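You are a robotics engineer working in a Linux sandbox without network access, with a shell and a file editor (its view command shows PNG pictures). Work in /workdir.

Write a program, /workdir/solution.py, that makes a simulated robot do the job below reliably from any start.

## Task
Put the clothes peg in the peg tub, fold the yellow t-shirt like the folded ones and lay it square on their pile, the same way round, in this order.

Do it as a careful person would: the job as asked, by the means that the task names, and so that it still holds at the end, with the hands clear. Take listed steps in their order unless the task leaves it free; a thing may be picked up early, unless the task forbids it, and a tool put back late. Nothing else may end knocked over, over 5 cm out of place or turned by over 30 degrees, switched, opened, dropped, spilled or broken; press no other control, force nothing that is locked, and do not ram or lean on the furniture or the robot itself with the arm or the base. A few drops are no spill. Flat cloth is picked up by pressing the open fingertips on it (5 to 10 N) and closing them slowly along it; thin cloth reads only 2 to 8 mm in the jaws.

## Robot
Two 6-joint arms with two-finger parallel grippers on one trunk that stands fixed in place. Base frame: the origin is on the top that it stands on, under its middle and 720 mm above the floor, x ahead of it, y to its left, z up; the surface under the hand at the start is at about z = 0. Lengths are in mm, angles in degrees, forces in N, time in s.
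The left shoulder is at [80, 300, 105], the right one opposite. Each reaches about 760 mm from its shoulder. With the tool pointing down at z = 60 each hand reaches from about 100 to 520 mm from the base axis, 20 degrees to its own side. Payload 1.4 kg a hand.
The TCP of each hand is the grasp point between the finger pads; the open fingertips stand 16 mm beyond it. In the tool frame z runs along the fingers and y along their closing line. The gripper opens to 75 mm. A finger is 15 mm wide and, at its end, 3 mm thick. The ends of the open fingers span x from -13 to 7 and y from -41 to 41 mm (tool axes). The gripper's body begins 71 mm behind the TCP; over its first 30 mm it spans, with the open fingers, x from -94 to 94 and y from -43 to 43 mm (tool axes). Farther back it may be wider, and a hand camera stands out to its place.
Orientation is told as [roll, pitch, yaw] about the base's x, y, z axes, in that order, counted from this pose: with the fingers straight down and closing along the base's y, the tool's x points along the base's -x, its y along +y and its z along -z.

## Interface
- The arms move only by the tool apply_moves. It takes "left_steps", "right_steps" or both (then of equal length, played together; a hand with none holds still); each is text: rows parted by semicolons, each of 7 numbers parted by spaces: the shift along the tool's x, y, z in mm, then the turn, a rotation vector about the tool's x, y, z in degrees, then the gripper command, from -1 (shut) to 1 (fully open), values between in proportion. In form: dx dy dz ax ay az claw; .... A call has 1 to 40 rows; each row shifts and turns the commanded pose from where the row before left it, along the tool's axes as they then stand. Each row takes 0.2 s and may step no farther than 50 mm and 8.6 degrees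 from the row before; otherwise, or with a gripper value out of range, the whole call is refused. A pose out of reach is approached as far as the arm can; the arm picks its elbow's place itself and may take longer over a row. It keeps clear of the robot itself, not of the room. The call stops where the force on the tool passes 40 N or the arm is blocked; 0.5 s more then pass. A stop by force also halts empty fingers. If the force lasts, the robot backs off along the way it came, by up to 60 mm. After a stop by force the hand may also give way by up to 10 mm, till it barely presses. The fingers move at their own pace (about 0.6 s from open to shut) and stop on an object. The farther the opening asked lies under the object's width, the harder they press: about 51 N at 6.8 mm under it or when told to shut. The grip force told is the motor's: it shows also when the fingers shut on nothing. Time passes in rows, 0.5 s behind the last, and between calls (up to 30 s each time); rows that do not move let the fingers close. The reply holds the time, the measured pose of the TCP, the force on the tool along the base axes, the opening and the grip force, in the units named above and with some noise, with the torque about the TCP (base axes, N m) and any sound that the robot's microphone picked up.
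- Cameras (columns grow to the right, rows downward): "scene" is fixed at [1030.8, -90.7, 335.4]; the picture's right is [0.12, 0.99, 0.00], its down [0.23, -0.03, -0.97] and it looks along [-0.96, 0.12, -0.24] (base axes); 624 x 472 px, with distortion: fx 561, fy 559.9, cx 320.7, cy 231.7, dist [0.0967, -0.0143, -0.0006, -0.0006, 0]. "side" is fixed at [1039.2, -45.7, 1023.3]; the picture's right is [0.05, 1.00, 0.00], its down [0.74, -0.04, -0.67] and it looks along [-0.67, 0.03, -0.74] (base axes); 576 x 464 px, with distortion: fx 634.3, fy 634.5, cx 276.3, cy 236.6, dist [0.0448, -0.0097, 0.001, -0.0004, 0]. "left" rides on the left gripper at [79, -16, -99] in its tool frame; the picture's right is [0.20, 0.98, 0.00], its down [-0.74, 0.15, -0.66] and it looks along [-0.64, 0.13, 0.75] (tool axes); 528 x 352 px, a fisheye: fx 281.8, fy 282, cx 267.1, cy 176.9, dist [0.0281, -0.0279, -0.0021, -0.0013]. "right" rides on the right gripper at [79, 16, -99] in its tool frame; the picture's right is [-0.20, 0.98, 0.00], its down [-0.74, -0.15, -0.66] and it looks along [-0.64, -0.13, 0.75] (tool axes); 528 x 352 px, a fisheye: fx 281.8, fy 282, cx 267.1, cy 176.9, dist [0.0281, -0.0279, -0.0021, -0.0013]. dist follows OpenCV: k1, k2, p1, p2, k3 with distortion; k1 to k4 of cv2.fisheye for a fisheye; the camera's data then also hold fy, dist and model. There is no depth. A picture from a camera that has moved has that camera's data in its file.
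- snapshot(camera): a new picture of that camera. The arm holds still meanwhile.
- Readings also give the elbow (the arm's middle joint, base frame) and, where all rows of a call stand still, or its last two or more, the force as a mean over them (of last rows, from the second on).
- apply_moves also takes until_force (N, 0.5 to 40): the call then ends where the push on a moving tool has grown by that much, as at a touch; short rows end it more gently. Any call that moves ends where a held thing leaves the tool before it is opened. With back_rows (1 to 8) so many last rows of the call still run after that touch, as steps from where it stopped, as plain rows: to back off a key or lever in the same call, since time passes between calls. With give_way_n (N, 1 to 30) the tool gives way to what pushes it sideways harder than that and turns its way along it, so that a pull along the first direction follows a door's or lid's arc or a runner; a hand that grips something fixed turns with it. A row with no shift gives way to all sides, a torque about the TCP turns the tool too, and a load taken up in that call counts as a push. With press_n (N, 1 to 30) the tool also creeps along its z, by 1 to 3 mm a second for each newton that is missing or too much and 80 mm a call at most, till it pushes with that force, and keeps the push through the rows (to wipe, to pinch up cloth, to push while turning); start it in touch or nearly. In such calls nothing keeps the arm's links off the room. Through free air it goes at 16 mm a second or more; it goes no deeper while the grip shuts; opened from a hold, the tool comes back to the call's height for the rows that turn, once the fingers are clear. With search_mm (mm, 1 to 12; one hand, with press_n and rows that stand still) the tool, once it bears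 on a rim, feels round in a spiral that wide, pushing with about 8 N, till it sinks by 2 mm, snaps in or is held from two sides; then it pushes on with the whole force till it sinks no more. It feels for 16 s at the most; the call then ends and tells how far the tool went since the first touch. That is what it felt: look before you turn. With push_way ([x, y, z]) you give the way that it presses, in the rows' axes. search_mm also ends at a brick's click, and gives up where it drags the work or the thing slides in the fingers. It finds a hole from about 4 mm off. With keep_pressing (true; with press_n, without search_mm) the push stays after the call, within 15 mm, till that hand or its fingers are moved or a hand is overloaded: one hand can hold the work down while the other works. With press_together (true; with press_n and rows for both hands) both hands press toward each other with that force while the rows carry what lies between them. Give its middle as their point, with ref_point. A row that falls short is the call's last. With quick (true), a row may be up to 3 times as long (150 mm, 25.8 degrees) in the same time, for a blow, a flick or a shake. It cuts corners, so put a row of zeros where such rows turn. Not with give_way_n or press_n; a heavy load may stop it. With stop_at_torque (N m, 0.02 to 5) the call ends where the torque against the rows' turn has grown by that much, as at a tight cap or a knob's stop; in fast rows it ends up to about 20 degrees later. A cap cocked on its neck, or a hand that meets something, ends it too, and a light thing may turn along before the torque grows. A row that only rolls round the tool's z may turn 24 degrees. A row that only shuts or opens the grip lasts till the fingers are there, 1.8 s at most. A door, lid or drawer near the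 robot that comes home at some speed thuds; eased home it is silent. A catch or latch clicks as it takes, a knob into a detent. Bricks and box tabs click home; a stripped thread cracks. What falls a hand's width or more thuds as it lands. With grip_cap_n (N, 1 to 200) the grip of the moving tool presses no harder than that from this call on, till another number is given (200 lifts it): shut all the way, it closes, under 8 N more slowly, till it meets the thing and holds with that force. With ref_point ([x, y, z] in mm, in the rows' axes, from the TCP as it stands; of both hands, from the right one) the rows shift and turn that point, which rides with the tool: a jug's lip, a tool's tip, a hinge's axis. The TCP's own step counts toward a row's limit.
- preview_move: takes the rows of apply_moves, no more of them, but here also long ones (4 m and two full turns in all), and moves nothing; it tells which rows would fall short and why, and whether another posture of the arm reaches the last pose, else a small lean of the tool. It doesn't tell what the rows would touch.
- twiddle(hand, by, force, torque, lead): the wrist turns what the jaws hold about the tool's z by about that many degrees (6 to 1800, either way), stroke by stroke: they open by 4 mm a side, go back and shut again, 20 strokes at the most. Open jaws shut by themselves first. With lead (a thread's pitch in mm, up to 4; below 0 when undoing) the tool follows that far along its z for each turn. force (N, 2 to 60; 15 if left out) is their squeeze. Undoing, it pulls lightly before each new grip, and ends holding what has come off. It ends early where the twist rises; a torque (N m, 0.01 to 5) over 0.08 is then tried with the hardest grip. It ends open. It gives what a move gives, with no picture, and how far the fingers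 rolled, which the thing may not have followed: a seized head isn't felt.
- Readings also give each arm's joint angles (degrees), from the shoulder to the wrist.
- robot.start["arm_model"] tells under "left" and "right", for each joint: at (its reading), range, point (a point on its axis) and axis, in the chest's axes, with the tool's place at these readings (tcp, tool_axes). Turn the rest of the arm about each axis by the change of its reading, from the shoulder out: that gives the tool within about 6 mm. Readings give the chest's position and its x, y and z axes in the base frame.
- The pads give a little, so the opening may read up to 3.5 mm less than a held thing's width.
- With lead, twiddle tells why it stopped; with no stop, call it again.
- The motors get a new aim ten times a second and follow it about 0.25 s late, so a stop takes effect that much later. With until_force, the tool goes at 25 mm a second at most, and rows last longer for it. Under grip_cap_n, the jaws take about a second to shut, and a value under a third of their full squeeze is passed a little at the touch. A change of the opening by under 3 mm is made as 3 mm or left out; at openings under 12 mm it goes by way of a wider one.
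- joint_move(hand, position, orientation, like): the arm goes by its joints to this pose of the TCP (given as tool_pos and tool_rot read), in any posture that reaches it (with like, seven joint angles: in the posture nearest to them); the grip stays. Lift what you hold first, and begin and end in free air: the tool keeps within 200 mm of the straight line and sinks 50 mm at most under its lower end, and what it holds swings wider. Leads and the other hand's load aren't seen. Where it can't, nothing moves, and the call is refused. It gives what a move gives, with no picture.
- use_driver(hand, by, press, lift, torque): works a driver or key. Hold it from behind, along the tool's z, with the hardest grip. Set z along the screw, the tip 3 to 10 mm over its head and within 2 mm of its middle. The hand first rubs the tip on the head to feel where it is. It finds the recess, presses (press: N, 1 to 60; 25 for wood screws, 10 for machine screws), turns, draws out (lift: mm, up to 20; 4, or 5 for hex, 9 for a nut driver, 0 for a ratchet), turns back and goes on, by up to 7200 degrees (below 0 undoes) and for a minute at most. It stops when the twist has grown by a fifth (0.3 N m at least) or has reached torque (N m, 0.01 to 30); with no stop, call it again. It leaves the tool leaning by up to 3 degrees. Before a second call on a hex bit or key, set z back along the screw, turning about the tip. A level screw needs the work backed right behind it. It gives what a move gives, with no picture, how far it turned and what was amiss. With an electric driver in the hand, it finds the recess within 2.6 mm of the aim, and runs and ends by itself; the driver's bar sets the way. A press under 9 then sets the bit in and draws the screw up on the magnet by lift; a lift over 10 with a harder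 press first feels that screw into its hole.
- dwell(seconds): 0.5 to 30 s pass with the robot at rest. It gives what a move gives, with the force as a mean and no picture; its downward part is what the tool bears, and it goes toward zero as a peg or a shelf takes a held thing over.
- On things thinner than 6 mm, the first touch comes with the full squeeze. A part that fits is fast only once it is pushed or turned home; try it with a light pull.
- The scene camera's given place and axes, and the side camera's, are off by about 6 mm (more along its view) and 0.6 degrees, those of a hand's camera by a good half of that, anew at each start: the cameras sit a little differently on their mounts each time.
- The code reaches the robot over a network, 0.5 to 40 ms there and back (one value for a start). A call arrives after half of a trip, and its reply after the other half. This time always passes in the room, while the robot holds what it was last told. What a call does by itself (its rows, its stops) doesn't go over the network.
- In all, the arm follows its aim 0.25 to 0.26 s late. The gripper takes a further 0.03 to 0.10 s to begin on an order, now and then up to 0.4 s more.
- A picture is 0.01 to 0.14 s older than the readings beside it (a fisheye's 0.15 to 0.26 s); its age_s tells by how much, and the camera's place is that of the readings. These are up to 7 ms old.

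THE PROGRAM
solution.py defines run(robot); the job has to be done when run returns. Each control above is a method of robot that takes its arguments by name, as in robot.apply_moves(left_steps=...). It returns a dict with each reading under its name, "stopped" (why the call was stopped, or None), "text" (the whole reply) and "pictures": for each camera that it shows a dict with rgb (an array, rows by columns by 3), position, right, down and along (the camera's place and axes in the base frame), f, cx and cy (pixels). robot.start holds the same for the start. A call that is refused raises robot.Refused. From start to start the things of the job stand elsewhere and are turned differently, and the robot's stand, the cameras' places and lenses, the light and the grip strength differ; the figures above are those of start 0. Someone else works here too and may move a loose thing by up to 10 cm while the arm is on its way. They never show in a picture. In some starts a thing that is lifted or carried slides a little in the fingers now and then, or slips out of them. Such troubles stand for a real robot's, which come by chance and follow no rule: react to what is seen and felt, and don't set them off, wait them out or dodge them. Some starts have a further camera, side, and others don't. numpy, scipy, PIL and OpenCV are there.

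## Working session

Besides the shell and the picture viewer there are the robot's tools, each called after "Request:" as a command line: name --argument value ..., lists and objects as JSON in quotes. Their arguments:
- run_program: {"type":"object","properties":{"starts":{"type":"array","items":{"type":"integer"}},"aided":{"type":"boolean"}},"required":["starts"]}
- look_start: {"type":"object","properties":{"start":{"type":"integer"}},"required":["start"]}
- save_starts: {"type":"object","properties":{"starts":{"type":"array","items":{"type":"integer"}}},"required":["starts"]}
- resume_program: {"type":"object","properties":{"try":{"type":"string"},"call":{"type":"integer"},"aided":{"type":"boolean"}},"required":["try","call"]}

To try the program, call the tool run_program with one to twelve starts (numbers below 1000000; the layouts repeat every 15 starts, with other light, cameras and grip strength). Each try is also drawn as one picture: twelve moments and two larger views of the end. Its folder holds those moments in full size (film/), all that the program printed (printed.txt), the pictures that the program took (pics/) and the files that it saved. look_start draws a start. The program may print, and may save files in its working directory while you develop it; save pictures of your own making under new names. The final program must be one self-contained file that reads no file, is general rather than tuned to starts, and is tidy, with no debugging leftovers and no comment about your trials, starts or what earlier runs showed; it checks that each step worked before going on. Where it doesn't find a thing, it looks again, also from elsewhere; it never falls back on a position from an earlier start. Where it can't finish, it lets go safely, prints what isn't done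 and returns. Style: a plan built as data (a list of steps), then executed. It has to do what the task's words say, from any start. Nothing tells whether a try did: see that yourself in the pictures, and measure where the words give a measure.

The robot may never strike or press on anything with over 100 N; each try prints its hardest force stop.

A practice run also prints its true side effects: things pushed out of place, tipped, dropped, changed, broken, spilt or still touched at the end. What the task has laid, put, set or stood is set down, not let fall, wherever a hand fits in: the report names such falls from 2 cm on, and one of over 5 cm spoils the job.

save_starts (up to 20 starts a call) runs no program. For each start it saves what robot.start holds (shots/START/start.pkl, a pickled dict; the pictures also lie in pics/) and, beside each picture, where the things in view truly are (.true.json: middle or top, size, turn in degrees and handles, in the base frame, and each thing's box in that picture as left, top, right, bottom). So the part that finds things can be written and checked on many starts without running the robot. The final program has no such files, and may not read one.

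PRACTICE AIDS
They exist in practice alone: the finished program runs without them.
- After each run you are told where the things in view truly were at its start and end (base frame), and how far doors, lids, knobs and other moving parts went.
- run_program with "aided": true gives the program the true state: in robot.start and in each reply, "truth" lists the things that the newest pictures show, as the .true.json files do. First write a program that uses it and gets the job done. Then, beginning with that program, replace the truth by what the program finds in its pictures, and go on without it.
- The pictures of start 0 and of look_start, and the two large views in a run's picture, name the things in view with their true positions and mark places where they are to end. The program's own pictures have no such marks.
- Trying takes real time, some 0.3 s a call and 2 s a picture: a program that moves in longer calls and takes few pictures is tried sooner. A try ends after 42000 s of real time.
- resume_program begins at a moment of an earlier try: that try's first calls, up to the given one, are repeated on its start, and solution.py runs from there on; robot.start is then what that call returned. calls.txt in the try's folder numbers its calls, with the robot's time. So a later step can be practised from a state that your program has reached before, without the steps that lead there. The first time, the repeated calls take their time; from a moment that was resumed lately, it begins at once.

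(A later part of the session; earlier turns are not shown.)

```bash
cd /workdir; cat dev/src/g_spread.py dev/src/h_fold.py dev/src/i_pile.py
```

```text
# ---------------------------------------------------------------- spreading the shirt

COLLAR_X = 50.0  # the collar's top lies no nearer to the robot


def front(job, y=0.0):
    """The x of the table's front edge."""
    return np.interp(y, *job.table.corners()[1:3].T[::-1])


def pile_edge(job):
    """The y at which the pile begins."""
    return job.pile.corners()[:, 1].min()


def clear_line(job):
    """The y of a line along which the whole shirt passes between the tub and the pile."""
    return min(25, pile_edge(job) - 305)


def corner_nip(job, hand, cloth, corner, depth=38.0):
    inward = bearing(cloth.around(corner, 55) - corner)
    return Nip(corner, inward, handy(job, hand, corner, inward + 90, 180), depth)


def take_up(job, **nips):
    """Nips the shirt and lifts it a little."""
    hands, stances = job.hands, job.nip(**nips)
    job.go(**{hand: [hands.aloft(hand, hands.tip(hand), 120, stances[hand][0])] for hand in nips}, holding=nips, **BRISK)


def fetch_corner(job, cloth, corner):
    """The right hand draws a corner to where the left one reaches it."""
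    hands, goal = job.hands, np.array([min(390, front(job) - 70), job.middle + 60])
    take_up(job, right=corner_nip(job, "right", cloth, corner))
    job.go(right=[hands.aloft("right", xy, z, hands.heading("right")) for xy, z in ((goal - [30, 110], 170), (goal, 20))],
           holding=["right"], **BRISK)
    job.let_go(["right"], away=(0, -20), opening=45)
    cloth = job.cloth()
    tips = cloth.tips()
    return cloth, tips[np.linalg.norm(tips - goal, axis=1).argmin()]


def take_far_end(job, holder, taker):
    """One hand draws the shirt out into a band; the other one takes the band's end."""
    hands, side = job.hands, SIDE[holder]
    x, first = min(310, front(job) - 140), job.middle / 4 - side * 130
    last = min(290, pile_edge(job)) if side > 0 else job.middle - 260
    path = (first + side * 70, 380), (first, 590), (first + side * 80, 520), (last, 600 - 0.9 * abs(last - first))
    job.go(**{holder: [hands.aloft(holder, (x, y), z, -side * 30) for y, z in path]}, holding=[holder], **BRISK)
    pictures = []
    for y in first + side * np.array([50, 220]):
        pictures.append(job.view(taker, np.array([x, y, 0]), 380, (0, -side * 50)))
        if patches(coloured(pictures, YELLOW, 3.0, job.pile)[0], 15000):
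            break
    band = Cloth(pictures, job.table, job.pile)
    take_up(job, **{taker: corner_nip(job, taker, band, band.outermost(-side * 115), 30)})


def level_pair(job, x, y, z, span, heading=0.0):
    return tuple(job.hands.aloft(hand, (x, y + side * span / 2), z, -side * heading) for hand, side in SIDE.items())


def stretch(job, x, y, z, heading, step, give):
    """Draws the hands apart till the cloth holds them back; gives the span at which it is just taut."""
    hands = job.hands
    span = min(norm(hands.tip("left") - hands.tip("right")), 440)
    job.go_both([level_pair(job, 380, y, 320, span - 20, heading), level_pair(job, x, y, z, span - 10, heading)], holding=HANDS, **BRISK)
    for span in np.r_[span + step:640:step]:
        job.go_both([level_pair(job, x, y, z, span, heading)], holding=HANDS, touching=True, speed=150)
        got = norm(hands.tip("left") - hands.tip("right"))
        if span - got > give:
            break
    return got - give / 3


def draw_on(job, y, span, length, far, headings, clear):
    """Hangs the shirt beyond the table's front edge and draws it on toward the robot.

    Its lower end, `length` under the hands, comes to lie at x = `far`, or else as near as the hands can bring it."""
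    start, base = min(555, front(job) + 20), job.hands.arms["left"].base
    aside = min(abs(base[1] - span / 2 - side * y) for side in (1, -1))
    end = max(base[0] + np.sqrt(max(clear ** 2 - aside ** 2, 0)), COLLAR_X + LENGTH - length)
    far = far or end + length
    xs = np.linspace(start - 100, end, 5)
    path = [(start, length + 55), (start, start + length - far - 25), *zip(xs, np.maximum(xs + length - far, 14)), (end, 14)]
    job.go_both([level_pair(job, x, y, z, span, np.interp(x, [end + 85, start], headings[::-1])) for x, z in path],
                holding=HANDS, quick=True, speed=220)
    job.let_go(away=(-5, 5), opening=36)


def lay_by_ends(job, cloth, corner):
    """Takes the shirt by two ends that lie far apart, and lays it down as suits them."""
    if job.hands.arms["left"].radius(corner) > 470:
        cloth, corner = fetch_corner(job, cloth, corner)
    job.go(right=[Way(joints=ASIDE)], **FAST)
    take_up(job, left=corner_nip(job, "left", cloth, corner))
    for holder, taker in HANDS, HANDS[::-1]:
        if holder == "right":
            job.go(left=[Way(opening=OPEN), Way(), Way(joints=ASIDE)], **FAST)
        take_far_end(job, holder, taker)
        span = stretch(job, 350, clear_line(job), 420, 0, 30, 26)
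        if span > 460:
            break
    if span > 555:
        return lay_shoulders_first(job)
    draw_on(job, clear_line(job), span, 370, front(job) - 40, (0, 0), 185)
    return "body"


def lay_by_diagonal(job, cloth, corner):
    """Takes the shirt by the left sleeve and by the right corner of its hem."""
    hem = corner_nip(job, "right", cloth, corner)
    if corner[0] > front(job, corner[1]) - 20:
        hem = Nip(cloth.nearest(corner - [25, 0]), 100, 10, 32)
    near = cloth.rim[cloth.rim[:, 0] < corner[0] - 90]
    sleeve = near[(near @ unit(75)).argmax()]
    take_up(job, left=corner_nip(job, "left", cloth, sleeve), right=hem)
    return lay_shoulders_first(job)


def lay_shoulders_first(job):
    """Held from a sleeve to the far corner of the hem, the shirt is laid down away from the robot."""
    hands, y, edge = job.hands, clear_line(job), front(job)

    def pair(*places):
        return tuple(hands.aloft(hand, (x, y + off), z, 0) for hand, (x, off, z) in zip(HANDS, places))

    job.go_both([pair((320, 205, 300), (340, -265, 430)), pair((290, 220, 340), (310, -285, 520)),
                 pair((258, 205, 290), (282, -270, 465))], holding=HANDS, rest=2, **BRISK)
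    job.go_both([pair((250, 205, 250), (285, -270, 425)), pair((280, 210, 185), (335, -262, 360)),
                 pair((332, 225, 100), (410, -240, 275)), pair((385, 240, 22), (min(490, edge - 10), -185, 170))],
                holding=HANDS, quick=True, speed=220)
    job.go(left=[Way(opening=40), hands.shifted("left", [20, 10, 100]), Way()],
           right=[Way(), hands.aloft("right", (min(460, edge - 45), y - 120), 70, 0), Way(opening=40)], **BRISK)
    job.let_go(["right"], opening=40)
    return "shoulders"


def lay_by_shoulders(job, cloth, frame, out=175.0):
    """Taken up beside the shoulder seams, the shirt is laid with its collar toward the robot."""
    down = np.interp(out, PATTERN[2:5, 1], PATTERN[2:5, 0])
    take_up(job, **{hand: Nip(cloth.nearest(frame.point(down, side * out)), frame.heading - side * 28, frame.heading - side * 118)
                    for hand, side in SIDE.items()})
    span = stretch(job, min(555, front(job) + 20), job.middle, 470, 95, 15, 15)
    draw_on(job, job.middle, span, LENGTH - down - 22, None, (95, 128), 125)
    return "all"


def lies_flat(job, cloth, frame):
    """Whether the shirt lies spread on its chest, straight before the robot."""
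    return (cloth.face > 0 and abs(frame.heading) < 8 and abs(frame.middle[1] - job.middle) < 40
            and all(cloth.matched(frame, edges, side, 14) > least
                    for edges, least in ((["shoulder"], 0.55), (["side"], 0.45), (["cuff", "sleeve"], 0.35)) for side in (1, -1)))


def spread_shirt(job):
    """Each lay frees the parts of the shirt by which the next one takes it."""
    freed = None
    for attempt in range(14):
        cloth = job.cloth()
        frame, fit = cloth.lie()
        if freed == "all" and lies_flat(job, cloth, frame):
            job.shirt = frame
            return
        hem = cloth.hem()
        worse, better = sorted(cloth.matched(frame, ["shoulder"], side, 14) for side in (1, -1))
        shoulders = fit > 0.28 and abs(frame.heading) < 50 and (better > 0.6 if freed == "shoulders" else worse > 0.5)
        chest_up = shoulders and cloth.face < 0 and freed != "body"
        try:
            if freed in ("shoulders", None) and shoulders and not chest_up and attempt:
                freed = lay_by_shoulders(job, cloth, frame)
            elif freed != "shoulders" and hem and abs(hem.heading) > 120 and not chest_up:
                freed = lay_by_diagonal(job, cloth, hem.point(0, hem.size[1] / 2))
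            elif freed == "all" and not chest_up:
                freed = lay_by_diagonal(job, cloth, cloth.outermost(-35, 1))
            else:
                freed = lay_by_ends(job, cloth, cloth.outermost(-90 if chest_up or attempt % 3 == 0 else 60, 1))
        except Trouble as trouble:
            freed = None
            job.recover(trouble)
    raise Trouble("the t-shirt couldn't be spread out")


# ---------------------------------------------------------------- folding

CREASE = 100.0  # from the shirt's middle line to the creases along it
HALF = 240.0  # from the collar's top to the crease across it


def table_end(job):
    """How far the table reaches down the shirt."""
    frame = job.shirt
    return (front(job, frame.middle[1]) - frame.middle[0]) / unit(frame.heading)[0]


def follow(job, z=3.0):
    """Looks at the shirt, and shifts its frame to where the collar now lies."""
    cloth, frame = job.cloth(z=z), job.shirt
    near = (POINTS[:, 0] < 20) & (np.abs(POINTS[:, 1]) < 75)
    shifts = np.stack(np.meshgrid(np.r_[-15:25:1.5], np.r_[-20:21:1.5], 0.0), -1).reshape(-1, 3)
    merit = cloth.agreement(np.r_[frame.middle, frame.heading] + shifts, 5)[:, near].mean(1)
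    best = (merit - np.linalg.norm(shifts, axis=1) / 300).argmax()
    job.shirt = replace(frame, middle=frame.middle + shifts[best, :2])
    return cloth


def fold_inward(job, hand, edge, slant, goal, under):
    """Takes an edge over the crease on a hand's side, and wipes it off flat on a thickness of cloth.

    `goal` tells how far down the shirt the edge is to lie, and how far out from the middle line it lay."""
    hands, frame, side = job.hands, job.shirt, SIDE[hand]
    nip = Nip(edge, frame.heading - side * (90 + slant), frame.heading - side * slant)
    heading, tilt = job.nip(**{hand: nip})[hand]
    start = frame.local(hands.tip(hand)) * [1, side]
    held = goal + start - frame.local(edge) * [1, side]
    end, mirrored = np.array([held[0], 2 * CREASE + 6 - held[1]]), 2 * frame.heading - heading

    def at(angle, z, beyond=0.0, **more):
        share = angle / 180
        xy = frame.point(*(start + (end - start) * (1 - unit(angle)[0]) / 2) * [1, side]) + beyond * unit(mirrored - side * 90)
        tool = tool_axes(heading + (mirrored - heading) * share, tilt, side * 22 * share)
        return Way(at_height(xy, z + under * share + dip(tool, 8)), tool, **more)

    arc = [at(angle, 8 + share * (start - end)[1] / 2) for angle, share in ((45, 0.55), (90, 0.8), (135, 0.55))]
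    job.go(**{hand: [*arc, at(180, 12)]}, holding=[hand], quick=True, speed=160)
    job.go(**{hand: [at(180, 7), at(180, 7, 4, opening=14), at(180, 9, 40), at(180, 70, 55)]}, fine=True, speed=150)


def fold_sleeve(job, hand):
    cloth, frame, side = follow(job), job.shirt, [1, SIDE[hand]]
    edge = cloth.nearest(frame.point(*np.average(PATTERN[4:6], 0, (0.4, 0.6)) * side))
    fold_inward(job, hand, edge, 25, frame.local(edge) * side - [8, 0], 9)


def fold_side(job, hand):
    cloth, frame = follow(job), job.shirt
    down = min(LENGTH - 55, table_end(job) - 35)
    edge = cloth.crossing(frame.point(down, 0), frame.heading + SIDE[hand] * 90)
    fold_inward(job, hand, edge, 0, np.array([down + 4, abs(frame.local(edge)[1])]), 5)


def fold_sides(job):
    for hand in HANDS:
        fold_sleeve(job, hand)
        fold_side(job, hand)


def nip_creases(job, cloth, down):
    """Both hands take the folded sides; gives their places on the shirt."""
    frame = job.shirt
    job.nip(**{hand: Nip(cloth.crossing(frame.point(down, 0), frame.heading + side * 90), frame.heading - side * 90,
                         frame.heading, 33, 9) for hand, side in SIDE.items()})
    return np.array([frame.local(job.hands.tip(hand)) for hand in HANDS])


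def fetch_hem(job):
    """Draws a hem that hangs over the table's edge up on to it, and folds its corners in."""
    cloth, frame = follow(job, 8), job.shirt
    over = LENGTH - table_end(job)
    if over < 28:
        return
    tips = nip_creases(job, cloth, table_end(job) - 22)
    job.go_both([tuple(way(frame.point(tip[0] - back, tip[1] + side * 4), z, frame.heading, 12, -side * 10)
                       for tip, side in zip(tips, (1, -1)))
                 for back, z in ((5, 30), (over / 2, 45), (over + 25, 45), (over + 35, 28))], holding=HANDS, speed=150)
    job.let_go(away=(0, 25), opening=24)
    for hand, side in SIDE.items():
        cloth = job.cloth(z=6)
        down, out = (frame.local(cloth.rim) * [1, side]).T
        last = frame.local(cloth.crossing(frame.point(HALF, 0), frame.heading))[0]
        near = down > last - 70
        if out[near].max() > CREASE + 22:
            down = min(down[near][out[near].argmax()], last - 28)
            edge = cloth.crossing(frame.point(down, 0), frame.heading + side * 90)
            fold_inward(job, hand, edge, 0, frame.local(edge) * [1, side], 6)


def setting_out(job):
    """The place beside the pile from which the folded shirt slides on to it most squarely, clear of the arm's base."""
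    pile, base = job.pile, job.hands.arms["left"].base

    def cost(start):
        gap = pile.outside(base + np.linspace(0, 1, 30)[:, None] * (pile.middle - start)).min()
        return abs(wrap(bearing(pile.middle - start) - pile.heading - 90)) + 2 * max(52 - gap, 0)

    return min((np.array([x, min(190, pile_edge(job) - 185)]) for x in np.r_[240:min(335, front(job) - 130):5]), key=cost)


def fold_in_half(job):
    """Both hands draw the shirt out by its hem, and take that over to the collar."""
    cloth, frame = follow(job, 8), job.shirt
    crease = HALF + np.clip(setting_out(job)[0] - 20 - frame.point(HALF / 2, 0)[0], 50, 100)
    last = min(frame.local(cloth.crossing(frame.point(HALF, out), frame.heading))[0] for out in (-60, 60))
    if last > table_end(job) - 8:
        last = max(last, min(LENGTH, table_end(job) + 28))
    tips = nip_creases(job, cloth, min(last - 28, table_end(job) - 16))
    down = tips[:, 0].mean()
    radius, half = LENGTH - HALF - (last - down), np.ptp(tips[:, 1]) / 2 + 8

    def pair(angle, z, lean, roll, tilt=0.0, wider=0.0, beyond=0.0):
        along = crease + radius * unit(angle)[0] + 12 * angle / 180 - beyond
        middle = tips[:, 1].mean() * (1 - angle / 180)
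        return tuple(way(frame.point(along, middle + side * (half + wider)), z, frame.heading, tilt, -side * lean, side * roll)
                     for side in (1, -1))

    arc = [pair(angle, 18 + share * radius, *turned) for angle, share, *turned in (
        (8, 0.1, 22, 8, 35), (50, 0.62, 42, 50, 25), (95, 0.85, 42, 95, 15), (130, 0.62, 40, 122, 5), (160, 0.26, 38, 143))]
    job.go_both([pair(8, 35, 15, 4, 22, beyond=crease + radius - down - 15), arc[0]], holding=HANDS, speed=150)
    job.go_both([*arc[1:], pair(180, 24, 36, 152)], holding=HANDS, quick=True, speed=170)
    job.go_both([(Way(opening=20),) * 2, pair(180, 24, 34, 150, 0, 35), pair(180, 70, 30, 140, 0, 45),
                 pair(180, 150, 15, 110, 10, 60, -40)], speed=200)
    job.pack = replace(frame, middle=frame.point(crease - HALF / 2, 0))


# ---------------------------------------------------------------- on to the pile

PACK_HEIGHT = 14.0
TRAIL = 190.0  # a dragged pack swings into line within about this distance


def find_pack(job, xy):
    """The folded shirt's silhouette and the rectangle round it."""
    picture = job.view("left" if xy[1] > -100 else "right", at_height(xy, 0), 400, opening=OPEN)
    cloth = Cloth([picture], job.table, job.pile, PACK_HEIGHT)
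    return cloth, Box.round(GRID[cv2.morphologyEx(np.uint8(cloth.mask), cv2.MORPH_OPEN, disc(12)) > 0], PACK_HEIGHT).facing(0)


def turn_over(job):
    """Turns the folded shirt over like a page, so that it lies chest up beside the pile."""
    job.go(right=[Way(joints=ASIDE)], **FAST)
    cloth, pack = find_pack(job, job.pack.middle)
    start, width = setting_out(job), pack.size[1]
    hand = "left" if start[1] > 100 else "right"
    heading = np.clip(bearing(start - pack.point(0, -width / 2)) - 90, -15, 10)
    goal = Box(pack.middle + (start - pack.middle)[1] / unit(heading)[0] * unit(heading + 90), heading, pack.size)
    edge = cloth.crossing(pack.middle, pack.heading - 90)
    turned, tilt = job.nip(**{hand: Nip(edge, pack.heading + 90, pack.heading, 34, PACK_HEIGHT)})[hand]
    first = goal.local(job.hands.tip(hand))[1]

    def at(across, z, lean, **more):
        xy = goal.point(0, across)
        return way(xy, z, heading, np.interp(job.hands.arms[hand].radius(xy), [400, 600], [10, 35]), lean, **more)

    lifted = at(min(first + 25, -1.5 * width + 60), 80, 25)
    job.go(**{hand: [lifted, at(-width + 10, 150, 15), at(-70, 140, 0), at(30, 80, -15), at(width / 2 - 16, 30, -25)]},
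           holding=[hand], quick=True, speed=170)
    job.go(**{hand: [at(width / 2 - 14, 20, -25), at(width / 2 - 8, 20, -25, opening=18), at(width / 2 + 35, 19, -25),
                     at(width / 2 + 45, 100, -10)]}, fine=True, speed=150)
    job.pack = goal


def lay_on_pile(job):
    """The left hand draws the folded shirt up on to the pile, by the point of its edge that makes it arrive square."""
    hands, pile, hand = job.hands, job.pile, "left"
    cloth, pack = find_pack(job, job.pack.middle)

    def askew(along):
        local = np.array([along, pack.size[1] / 2 - 18])
        path = pile.point(*local) - pack.point(*local)
        first, last = (wrap(box.heading + bearing(local) - bearing(path)) for box in (pack, pile))
        return abs(last - first * np.exp(-norm(path) / TRAIL))

    edge = cloth.crossing(pack.point(min(np.r_[-85:86:2.0], key=askew), 0), pack.heading + 90)
    job.nip(**{hand: Nip(edge, pack.heading - 90, pack.heading, 34, PACK_HEIGHT)})
    start = hands.tip(hand)[:2]
    end = pile.point(*pack.local(start))
    length = norm(end - start)

    def at(to_go, z, beyond=0.0, **more):
        xy = end + (start - end) * to_go / length + beyond * unit(pile.heading + 90)
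        return way(xy, z, pile.heading, 0, -20, **more)

    top, wipe = pile.top + 7, np.clip(-job.table.outside(end) - 35, 10, 45)
    path = (length - 20, 45), (min(length - 45, 270), top + 45), (190, top + 55), (110, top + 40), (0, top + 24)
    job.go(**{hand: [at(*step) for step in path]}, holding=[hand], speed=130)
    job.go(**{hand: [at(0, top + 18), at(0, top + 18, 5, opening=18), at(0, top + 19, wipe), at(0, top + 90, wipe)]}, fine=True, speed=150)
```

```bash
cd /workdir; cat dev/src/d_vision.py dev/src/e_shirt.py; cat dev/x1.py dev/mk.py dev/pick.py dev/sum.sh
```

```text
# ---------------------------------------------------------------- seeing the table

CELL = 2.0
CORNER = np.array([-80.0, -760.0])
GRID = np.stack(np.meshgrid(np.arange(370), np.arange(830), indexing="ij"), -1) * CELL + CORNER
PEG_HEIGHT, TUB_HEIGHT = 17.0, 50.0


def to_cells(xy):
    return (np.asarray(xy) - CORNER) / CELL


def sample(grid_values, xy):
    cells = np.moveaxis(to_cells(xy), -1, 0)
    return ndimage.map_coordinates(np.float32(grid_values), cells.reshape(2, -1), order=1, mode="nearest").reshape(cells.shape[1:])


def channels(rgb):
    return np.moveaxis(cv2.GaussianBlur(np.float32(rgb), (0, 0), 0.7), -1, 0)


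def yellowness(rgb):
    red, green, blue = channels(rgb)
    return (np.minimum(red, green) - blue) / (np.maximum(red, green) + blue + 20)


def redness(rgb):
    red, green, blue = channels(rgb)
    return (red - green - np.maximum(green - blue, 0)) / (red + green + 20)


def greenness(rgb):
    red, green, blue = channels(rgb)
    return (green - np.maximum(red, blue)) / (green + np.maximum(red, blue) + 20)


def blueness(rgb):
    red, _, blue = channels(rgb)
    return (blue - red) / (blue + red + 20)


def table_coloured(rgb):
    return (blueness(rgb) > 0.14) & (greenness(rgb) < 0.02)


YELLOW, RED, GREEN = (yellowness, 0.13), (redness, 0.04), (greenness, 0.07)


def from_above(picture, values, z=0.0, steepest=0.5, grid=GRID):
    """A picture's values laid on a level, and where that level is in view."""
    points = np.dstack([grid, np.broadcast_to(z, grid.shape[:2])])
    pixels = np.float32(picture.project(points))
    seen = cv2.remap(np.float32(picture.free), pixels, None, cv2.INTER_LINEAR) > 0.99
    seen &= picture.position[2] - z > steepest * np.linalg.norm(points - picture.position, axis=-1)
    return cv2.remap(np.float32(values), pixels, None, cv2.INTER_LINEAR), seen


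def filled(corners):
    cells = np.int32(np.round(8 * to_cells(corners)[:, ::-1]))
    return cv2.fillPoly(np.zeros(GRID.shape[:2], np.uint8), [cells], 1, shift=3) > 0


def hidden_by(box, eye):
    """The part of the table that a box covers, as seen from a place."""
    foot = box.corners(8)
    corners = np.r_[foot, eye[:2] + (foot - eye[:2]) * eye[2] / max(eye[2] - box.top, 20)]
    return filled(cv2.convexHull(np.float32(corners))[:, 0])


def coloured(pictures, colour, z, beside=None):
    """Where a colour lies on a level: some picture shows it and none the bare table. Also where the table is bare."""
    measure, limit = colour
    shown, bare = np.zeros((2, *GRID.shape[:2]), bool)
    for picture in pictures:
        values, seen = from_above(picture, np.dstack([measure(picture.rgb), table_coloured(picture.rgb)]), z)
        if beside:
            seen &= ~hidden_by(beside, picture.position)
        shown |= seen & (values[..., 0] > limit)
        bare |= seen & (values[..., 0] <= limit) & (ndimage.maximum_filter(values[..., 1], 7) > 0.5)
    return shown & ~bare, bare


def disc(radius):
    width = 2 * int(radius / CELL) + 1
    return cv2.getStructuringElement(cv2.MORPH_ELLIPSE, (width, width))


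def patches(mask, least):
    """The mask's connected parts of at least this area, holes filled, largest first."""
    labels, count = ndimage.label(ndimage.binary_fill_holes(mask))
    areas = np.bincount(labels.ravel(), minlength=count + 1)[1:] * CELL ** 2
    return [labels == index + 1 for index in np.argsort(-areas) if areas[index] >= least]


def find_table(pictures):
    """The rectangle that holds the most blue and the least of anything else."""
    votes = np.zeros(GRID.shape[:2])
    for picture in pictures:
        values, seen = from_above(picture, np.dstack([blueness(picture.rgb), yellowness(picture.rgb)]))
        seen &= values[..., 1] < YELLOW[1]
        near = seen & (np.abs(GRID - [280, 0]).max(-1) < 300) & (values[..., 0] > 0.14)
        if near.sum() > 1000:
            votes += seen * np.sign(values[..., 0] - 0.62 * np.median(values[near, 0]))
    points, votes = GRID[GRID[..., 0] > 150], np.sign(votes)[GRID[..., 0] > 150]

    def reach(values, weights):
        order = np.argsort(values)
        order = order[values[order] > 0]
        total = np.cumsum(weights[order])
        return values[order][total.argmax()]

    def fit(heading):
        x, y = (points @ unit(heading), points @ unit(heading + 90))
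        front = reach(x, votes * (np.abs(y) < 350))
        left, right = (reach(sign * y, votes * (x < front)) for sign in (1, -1))
        box = Box(np.zeros(2), heading, np.array([front + 100, left + right]))
        box.middle = box.point((front - 100) / 2, (left - right) / 2)
        return votes[box.outside(points) < 0].sum(), box

    return max((fit(heading) for heading in np.r_[-6:6.1:0.5]), key=lambda found: found[0])[1]


def find_peg(pictures, table, z=PEG_HEIGHT / 2):
    mask = coloured(pictures, RED, z)[0]
    for patch in patches(cv2.morphologyEx(np.uint8(mask), cv2.MORPH_CLOSE, disc(7)), 400):
        points = GRID[patch]
        along = np.linalg.eigh(np.cov(points.T))[1][:, 1]
        peg = Box(np.zeros(2), bearing(along), np.zeros(2), PEG_HEIGHT)
        local = peg.local(points)
        peg.middle, peg.size = peg.point((local[:, 0].min() + local[:, 0].max()) / 2, local[:, 1].mean()), np.ptp(local, axis=0)
        if 50 < peg.size[0] < 120 and peg.size[1] < 50 and table.outside(peg.middle) < -10:
            return peg
    return None


def find_tub(pictures, table):
    mask = coloured(pictures, GREEN, TUB_HEIGHT)[0] & (table.outside(GRID) < 20)
    for patch in patches(cv2.morphologyEx(np.uint8(mask), cv2.MORPH_OPEN, disc(3)), 2500):
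        tub = Box.round(GRID[patch], TUB_HEIGHT)
        if tub.size.min() > 80 and np.ptp(tub.size) < 20:
            return tub
    return None


def find_piles(pictures, table, top):
    """Rectangles round the large yellow patches, headed away from the robot, with how well they are filled."""
    mask = ndimage.binary_fill_holes(coloured(pictures, YELLOW, top)[0] & (table.outside(GRID) < 10))
    found = []
    for patch in patches(cv2.morphologyEx(np.uint8(mask), cv2.MORPH_OPEN, disc(32)), 10000):
        near = mask & (Box.round(GRID[patch]).outside(GRID) < 15)
        points = GRID[cv2.morphologyEx(np.uint8(near), cv2.MORPH_OPEN, disc(10)) > 0]
        box = Box.round(points, top).facing(0)
        hull = cv2.contourArea(cv2.convexHull(np.float32(points)))
        found.append((hull / box.size.prod(), box, len(points) * CELL ** 2 / box.size.prod()))
    return [item[1:] for item in sorted(found, key=lambda item: -item[0])]


def lies_in(picture, table, box, colour, z):
    """Whether a picture shows a colour in a box, and next to none of it round about."""
    off = box.outside(GRID[coloured([picture], colour, z)[0] & (table.outside(GRID) < -25)])
    return (off < 10).sum() * CELL ** 2 > 300 and (off < 10).sum() > 0.93 * (off < 60).sum()


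def level_of(pictures, box):
    """The height at which two pictures agree best about the print in the middle of a box."""
    grid = box.point(*np.meshgrid(np.r_[-60:100:2.0], np.r_[-70:70:2.0]))
    tints = [blueness(picture.rgb) for picture in pictures]

    def likeness(z):
        (a, seen_a), (b, seen_b) = (from_above(picture, tint, z, grid=grid) for picture, tint in zip(pictures, tints))
        both = seen_a & seen_b
        return np.corrcoef(a[both], b[both])[0, 1] if both.mean() > 0.3 else -1

    return max(np.r_[10:150:1.0], key=likeness)


# ---------------------------------------------------------------- seeing the shirt

# Half of a t-shirt's outline: from the collar's top toward the hem, and out from the middle line.
PATTERN = np.array([[20, 0], [15, 33], [0, 54], [37, 161], [113, 272], [196, 210], [175, 170], [483, 174], [483, 0]], float)
EDGES = ("neck", "neck", "shoulder", "sleeve", "cuff", "armpit", "side", "hem")
TELLING = dict(neck=1.5, shoulder=1.0, sleeve=0.8, cuff=0.6, armpit=0.6, side=0.2, hem=0.15)
LENGTH, HALF_WIDTH = PATTERN[-2]
BADGE = 140.0  # from the collar's top to the badge on the chest


def pattern_points():
    """Points along the outline, their outward normals, the edges that they lie on and their sides."""
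    rows = []
    for start, end, edge in zip(PATTERN, PATTERN[1:], EDGES):
        count = int(np.ceil(norm(end - start) / 12))
        for share in (np.arange(count) + 0.5) / count:
            rows += [((start + share * (end - start)) * [1, side], unit(bearing(end - start) + 90) * [1, side], edge, side)
                     for side in (1, -1)]
    return [np.array(column) for column in zip(*rows)]


POINTS, NORMALS, EDGE_OF, SIDE_OF = pattern_points()
WEIGHTS = np.array([TELLING[edge] for edge in EDGE_OF]) / sum(TELLING[edge] for edge in EDGE_OF)
OUTLINE = np.r_[PATTERN, PATTERN[-2:0:-1] * [1, -1]]


class Cloth:
    """The shirt's silhouette on the table."""

    def __init__(self, pictures, table, pile, z=3.0):
        shown, self.bare = coloured(pictures, YELLOW, z, beside=pile)
        near = np.abs(table.local(GRID)[..., 1]) < table.size[1] / 2
        found = patches(cv2.morphologyEx(np.uint8(shown & near), cv2.MORPH_OPEN, disc(3)), 8000)
        if not found:
            raise Trouble("the t-shirt isn't to be seen")
        self.mask = found[0]
        prints = patches(cv2.morphologyEx(np.uint8(self.mask & self.bare), cv2.MORPH_CLOSE, disc(6)), 1200)
        self.badge = GRID[prints[0]].mean(0) if prints else None
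        self.face = -1 if prints else 1  # 1 where the back is up
        self.depth = ndimage.gaussian_filter(
            CELL * (ndimage.distance_transform_edt(self.mask) - ndimage.distance_transform_edt(~self.mask)), 1.0)
        self.slope = np.gradient(ndimage.gaussian_filter(self.depth, 2.5), CELL)
        cells = max(cv2.findContours(np.uint8(self.mask), cv2.RETR_EXTERNAL, cv2.CHAIN_APPROX_NONE)[0], key=len)[:, 0, ::-1]
        self.rim = cells * CELL + CORNER

    def inward(self, xy):
        slope = np.stack([sample(part, xy) for part in self.slope], -1)
        return slope / (np.linalg.norm(slope, axis=-1, keepdims=True) + 1e-9)

    def nearest(self, xy):
        return self.rim[np.linalg.norm(self.rim - xy, axis=1).argmin()]

    def around(self, xy, radius):
        """The middle of the cloth within a radius."""
        points = GRID[self.mask]
        return points[np.linalg.norm(points - xy, axis=1) < radius].mean(0)

    def outermost(self, toward, slack=12.0):
        """The corner, or the middle of the edge, that lies farthest toward a bearing."""
        reach = self.rim @ unit(toward)
        near = np.linalg.norm(self.rim - self.rim[reach.argmax()], axis=1) < 110
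        chosen = self.rim[near & (reach > reach.max() - slack)]
        return chosen[np.abs((chosen - chosen.mean(0)) @ unit(toward + 90)).argmin()]

    def tips(self):
        """The points where the silhouette sticks out."""
        filling = sample(ndimage.gaussian_filter(np.float32(self.mask), 22 / CELL), self.rim)
        return self.rim[(filling == ndimage.minimum_filter1d(filling, 31, mode="wrap")) & (filling < 0.4)]

    def crossing(self, start, toward, reach=400):
        """Where a line from a point on the cloth leaves it."""
        line = start + np.r_[0:reach:1.0][:, None] * unit(toward)
        return line[np.argmax(np.r_[sample(self.depth, line)[:-1] < 0, True])]

    def hem(self):
        """A straight edge as long as the hem, with square corners: a frame at its middle, headed into the cloth."""
        found = []
        for first, second in permutations(self.tips(), 2):
            width = norm(second - first)
            hem = Box((first + second) / 2, wrap(bearing(second - first) - 90), np.array([0, width]))
            edge = np.r_[hem.point(0, np.linspace(-0.5, 0.5, 12) * width), hem.point(np.r_[20:90:15], width / 2),
                         hem.point(np.r_[20:90:15], -width / 2)]
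            off = np.abs(sample(self.depth, edge)).mean()
            if 280 < width < 385 and off < 14 and sample(self.depth, hem.point(50, 0)) > 25 and abs(unit(hem.heading)[0]) > 0.5:
                found.append((off, hem))
        return min(found, key=lambda item: item[0])[1] if found else None

    def agreement(self, poses, slack=8.0):
        """For poses (x, y, heading) of the pattern, how well each of its points lies on the silhouette's edge."""
        cos, sin = unit(poses[..., 2:])
        turned = [np.stack([v[:, 0] * cos - v[:, 1] * sin, v[:, 0] * sin + v[:, 1] * cos], -1) for v in (POINTS, NORMALS)]
        points = turned[0] + poses[..., None, :2]
        facing = np.maximum(-(self.inward(points) * turned[1]).sum(-1), 0)
        return facing ** 2 / (1 + (sample(self.depth, points) / slack) ** 2)

    def merit(self, poses, slack=8.0):
        """How well poses of the pattern fit the silhouette and, if it shows, the badge on the chest."""
        merit = self.agreement(poses, slack) @ WEIGHTS
        if self.badge is not None:
            off = np.linalg.norm(poses[..., :2] + BADGE * np.moveaxis(unit(poses[..., 2]), 0, -1) - self.badge, axis=-1)
            merit = merit - 0.3 * np.clip(off / 40 - 1, 0, 1)
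        return merit

    def lie(self):
        """The pattern's best pose, as a frame at the collar's top headed to the hem, and how well it fits."""
        rim = self.rim[::5]
        outward = np.degrees(np.arctan2(*-self.inward(rim).T[::-1]))
        poses = []
        for index in np.flatnonzero(np.isin(EDGE_OF, ("shoulder", "sleeve"))).reshape(-1, 2)[2::5].ravel():
            heading = outward - bearing(NORMALS[index])
            poses.append(np.c_[rim - norm(POINTS[index]) * unit(heading + bearing(POINTS[index])).T, heading])
        poses = np.concatenate(poses)
        found = []
        for pose in poses[np.argsort(-self.merit(poses, 14))[:12]]:
            fit = optimize.minimize(lambda p: -self.merit(p), pose, method="Nelder-Mead", options=dict(
                initial_simplex=pose + np.r_[np.zeros((1, 3)), np.diag([8, 8, 3])], xatol=0.3, fatol=0.002))
            frame = Box(fit.x[:2], wrap(fit.x[2]), np.zeros(2))
            inside = cv2.dilate(np.uint8(filled(frame.point(*OUTLINE.T))), disc(15)) > 0
            found.append((frame, -fit.fun - 0.5 * np.mean(~inside[self.mask])))
        return max(found, key=lambda item: item[1])

    def matched(self, frame, edges, side=None, slack=10.0):
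        """How well some edges of the pattern lie on the silhouette's edge, from 0 to 1."""
        chosen = np.isin(EDGE_OF, edges) & (side is None or SIDE_OF == side)
        return self.agreement(np.r_[frame.middle, frame.heading], slack)[chosen].mean()

SNAP=('fold_in_half','fetch_hem','turn_over','lay_on_pile')
_lie=Cloth.lie; NL=[0]; MAXL=6
def lie(c):
    f,sc=_lie(c); NL[0]+=1; h=c.hem()
    m=[c.matched(f,e,sd,14) for e in (('shoulder',),('side',),('cuff','sleeve')) for sd in (1,-1)]
    say('fit',I(f.middle),round(f.heading),round(sc,2),'face',c.face,np.round(m,1),'hem',h and (I(h.middle),round(h.heading),round(h.size[1])))
    if NL[0]>MAXL and min(m)<0.35: raise SystemError('enough')
    return f,sc
Cloth.lie=lie
_rec=Robot.recover
def recover(job,t): say('RECOVER',t); _rec(job,t)
Robot.recover=recover
_fp=find_pack
def find_pack(job,xy):
    c,p=_fp(job,xy); say('pack',I(p.middle),round(p.heading),I(p.size),'fill',round(c.mask.sum()*4/p.size.prod(),2),'badge',c.badge is not None and I(p.local(c.badge))); return c,p
def look(job):
    spot=at_height(job.pile.middle,job.pile.top)
    for off in ((0,0),(90,-150)): job.view('left',spot,330,off,opening=OPEN)
    job.overlook(); snap(job.hands)
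# usage: mk.py exp.py[,more.py] "step1 step2 ..." [run_dir_name step_name]
import sys,glob,base64,zlib
src=''.join(open(f).read() for f in sorted(glob.glob('/workdir/dev/src/*.py')))
src+=open('/workdir/dev/dbg.py').read()+open('/workdir/dev/harness.py').read()
for f in sys.argv[1].split(','): src+=open('/workdir/dev/'+f).read()
if len(sys.argv)>3:
    f=sorted(glob.glob(f'/workdir/runs/{sys.argv[3]}/state_*_{sys.argv[4]}.pkl'))[-1]
    src+=f"\nRESUME={base64.b64encode(zlib.compress(open(f,'rb').read())).decode()!r}\n"
    print('resume',sys.argv[3],'call',int(f.split('state_')[1].split('_')[0]))
src+=f"\ndef run(robot): play(robot,[{','.join(sys.argv[2].split())}])\n"
open('/workdir/solution.py','w').write(src)
compile(src,'s','exec')
# pick.py run start:index ... : orthos of the index-th overlook ; env X window, R res, C columns
exec(open('/workdir/dev/off.py').read())
run=sys.argv[1]; ims=[]; res=float(os.environ.get('R',1.4)); C=int(os.environ.get('C',3))
X=[int(v) for v in os.environ.get('X','30,600,-300,340').split(',')]
for a in sys.argv[2:]:
    s,*ks=a.split(':'); d=f'{run}_start{s}'; P=load(d)
    G=[g for g in groups_of(P)[int(os.environ.get('SKIP',8)):] if len(g)==2 and {p.hand for p in g}=={'left','right'}]
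    for k in ks:
        if not -len(G)<=int(k)<len(G): continue
        im=ortho(G[int(k)],*X,res=res,z=float(os.environ.get('Z',3))); cv2.putText(im,f'{s}:{k}',(5,18),0,.6,(255,255,255),2); ims.append(im)
while len(ims)%C: ims.append(ims[0]*0)
cv2.imwrite('/workdir/view/a.png',np.vstack([np.hstack(ims[i:i+C]) for i in range(0,len(ims),C)]))
# sum.sh run starts... : short story of each try
r=$1; shift
for s in "$@"; do echo "-- $s"; python3 - /workdir/runs/${r}_start$s/log.txt <<'P'
import sys,re
out=[];last=None
for l in open(sys.argv[1]):
    l=l.rstrip()
    m=re.match(r'\[(\d+) (\d+)s (\d+)\+\S+ (\w+)',l)
    if m:
        n=m[4]; t=m[2],m[3]
        if n=='take_up' or (n in('fold_inward','fold_in_half','carry_over') and last=='nip'): out.append(n[:6]+':'+'/'.join(re.findall(r'op([\d.]+)',l)))
        elif n in('draw_on','lay_shoulders_first','fetch_corner') and n!=last: out.append(n[:9])
        if 'reach' in l or 'stopped' in l: out.append('!'+l.split('] ',1)[1][:110])
        last=n
    elif l.startswith('fit'): out.append('\n  '+re.sub(r'\s+',' ',l).replace("'",''))
    elif l.startswith('=='): out.append(l[3:] if not re.search('look_round|pile$|peg|make_room',l) else '')
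    elif l.strip(): out.append(l[:120] if not l.startswith(' ') else '')
print(' '.join(o for o in out if o),t)
P
done
```

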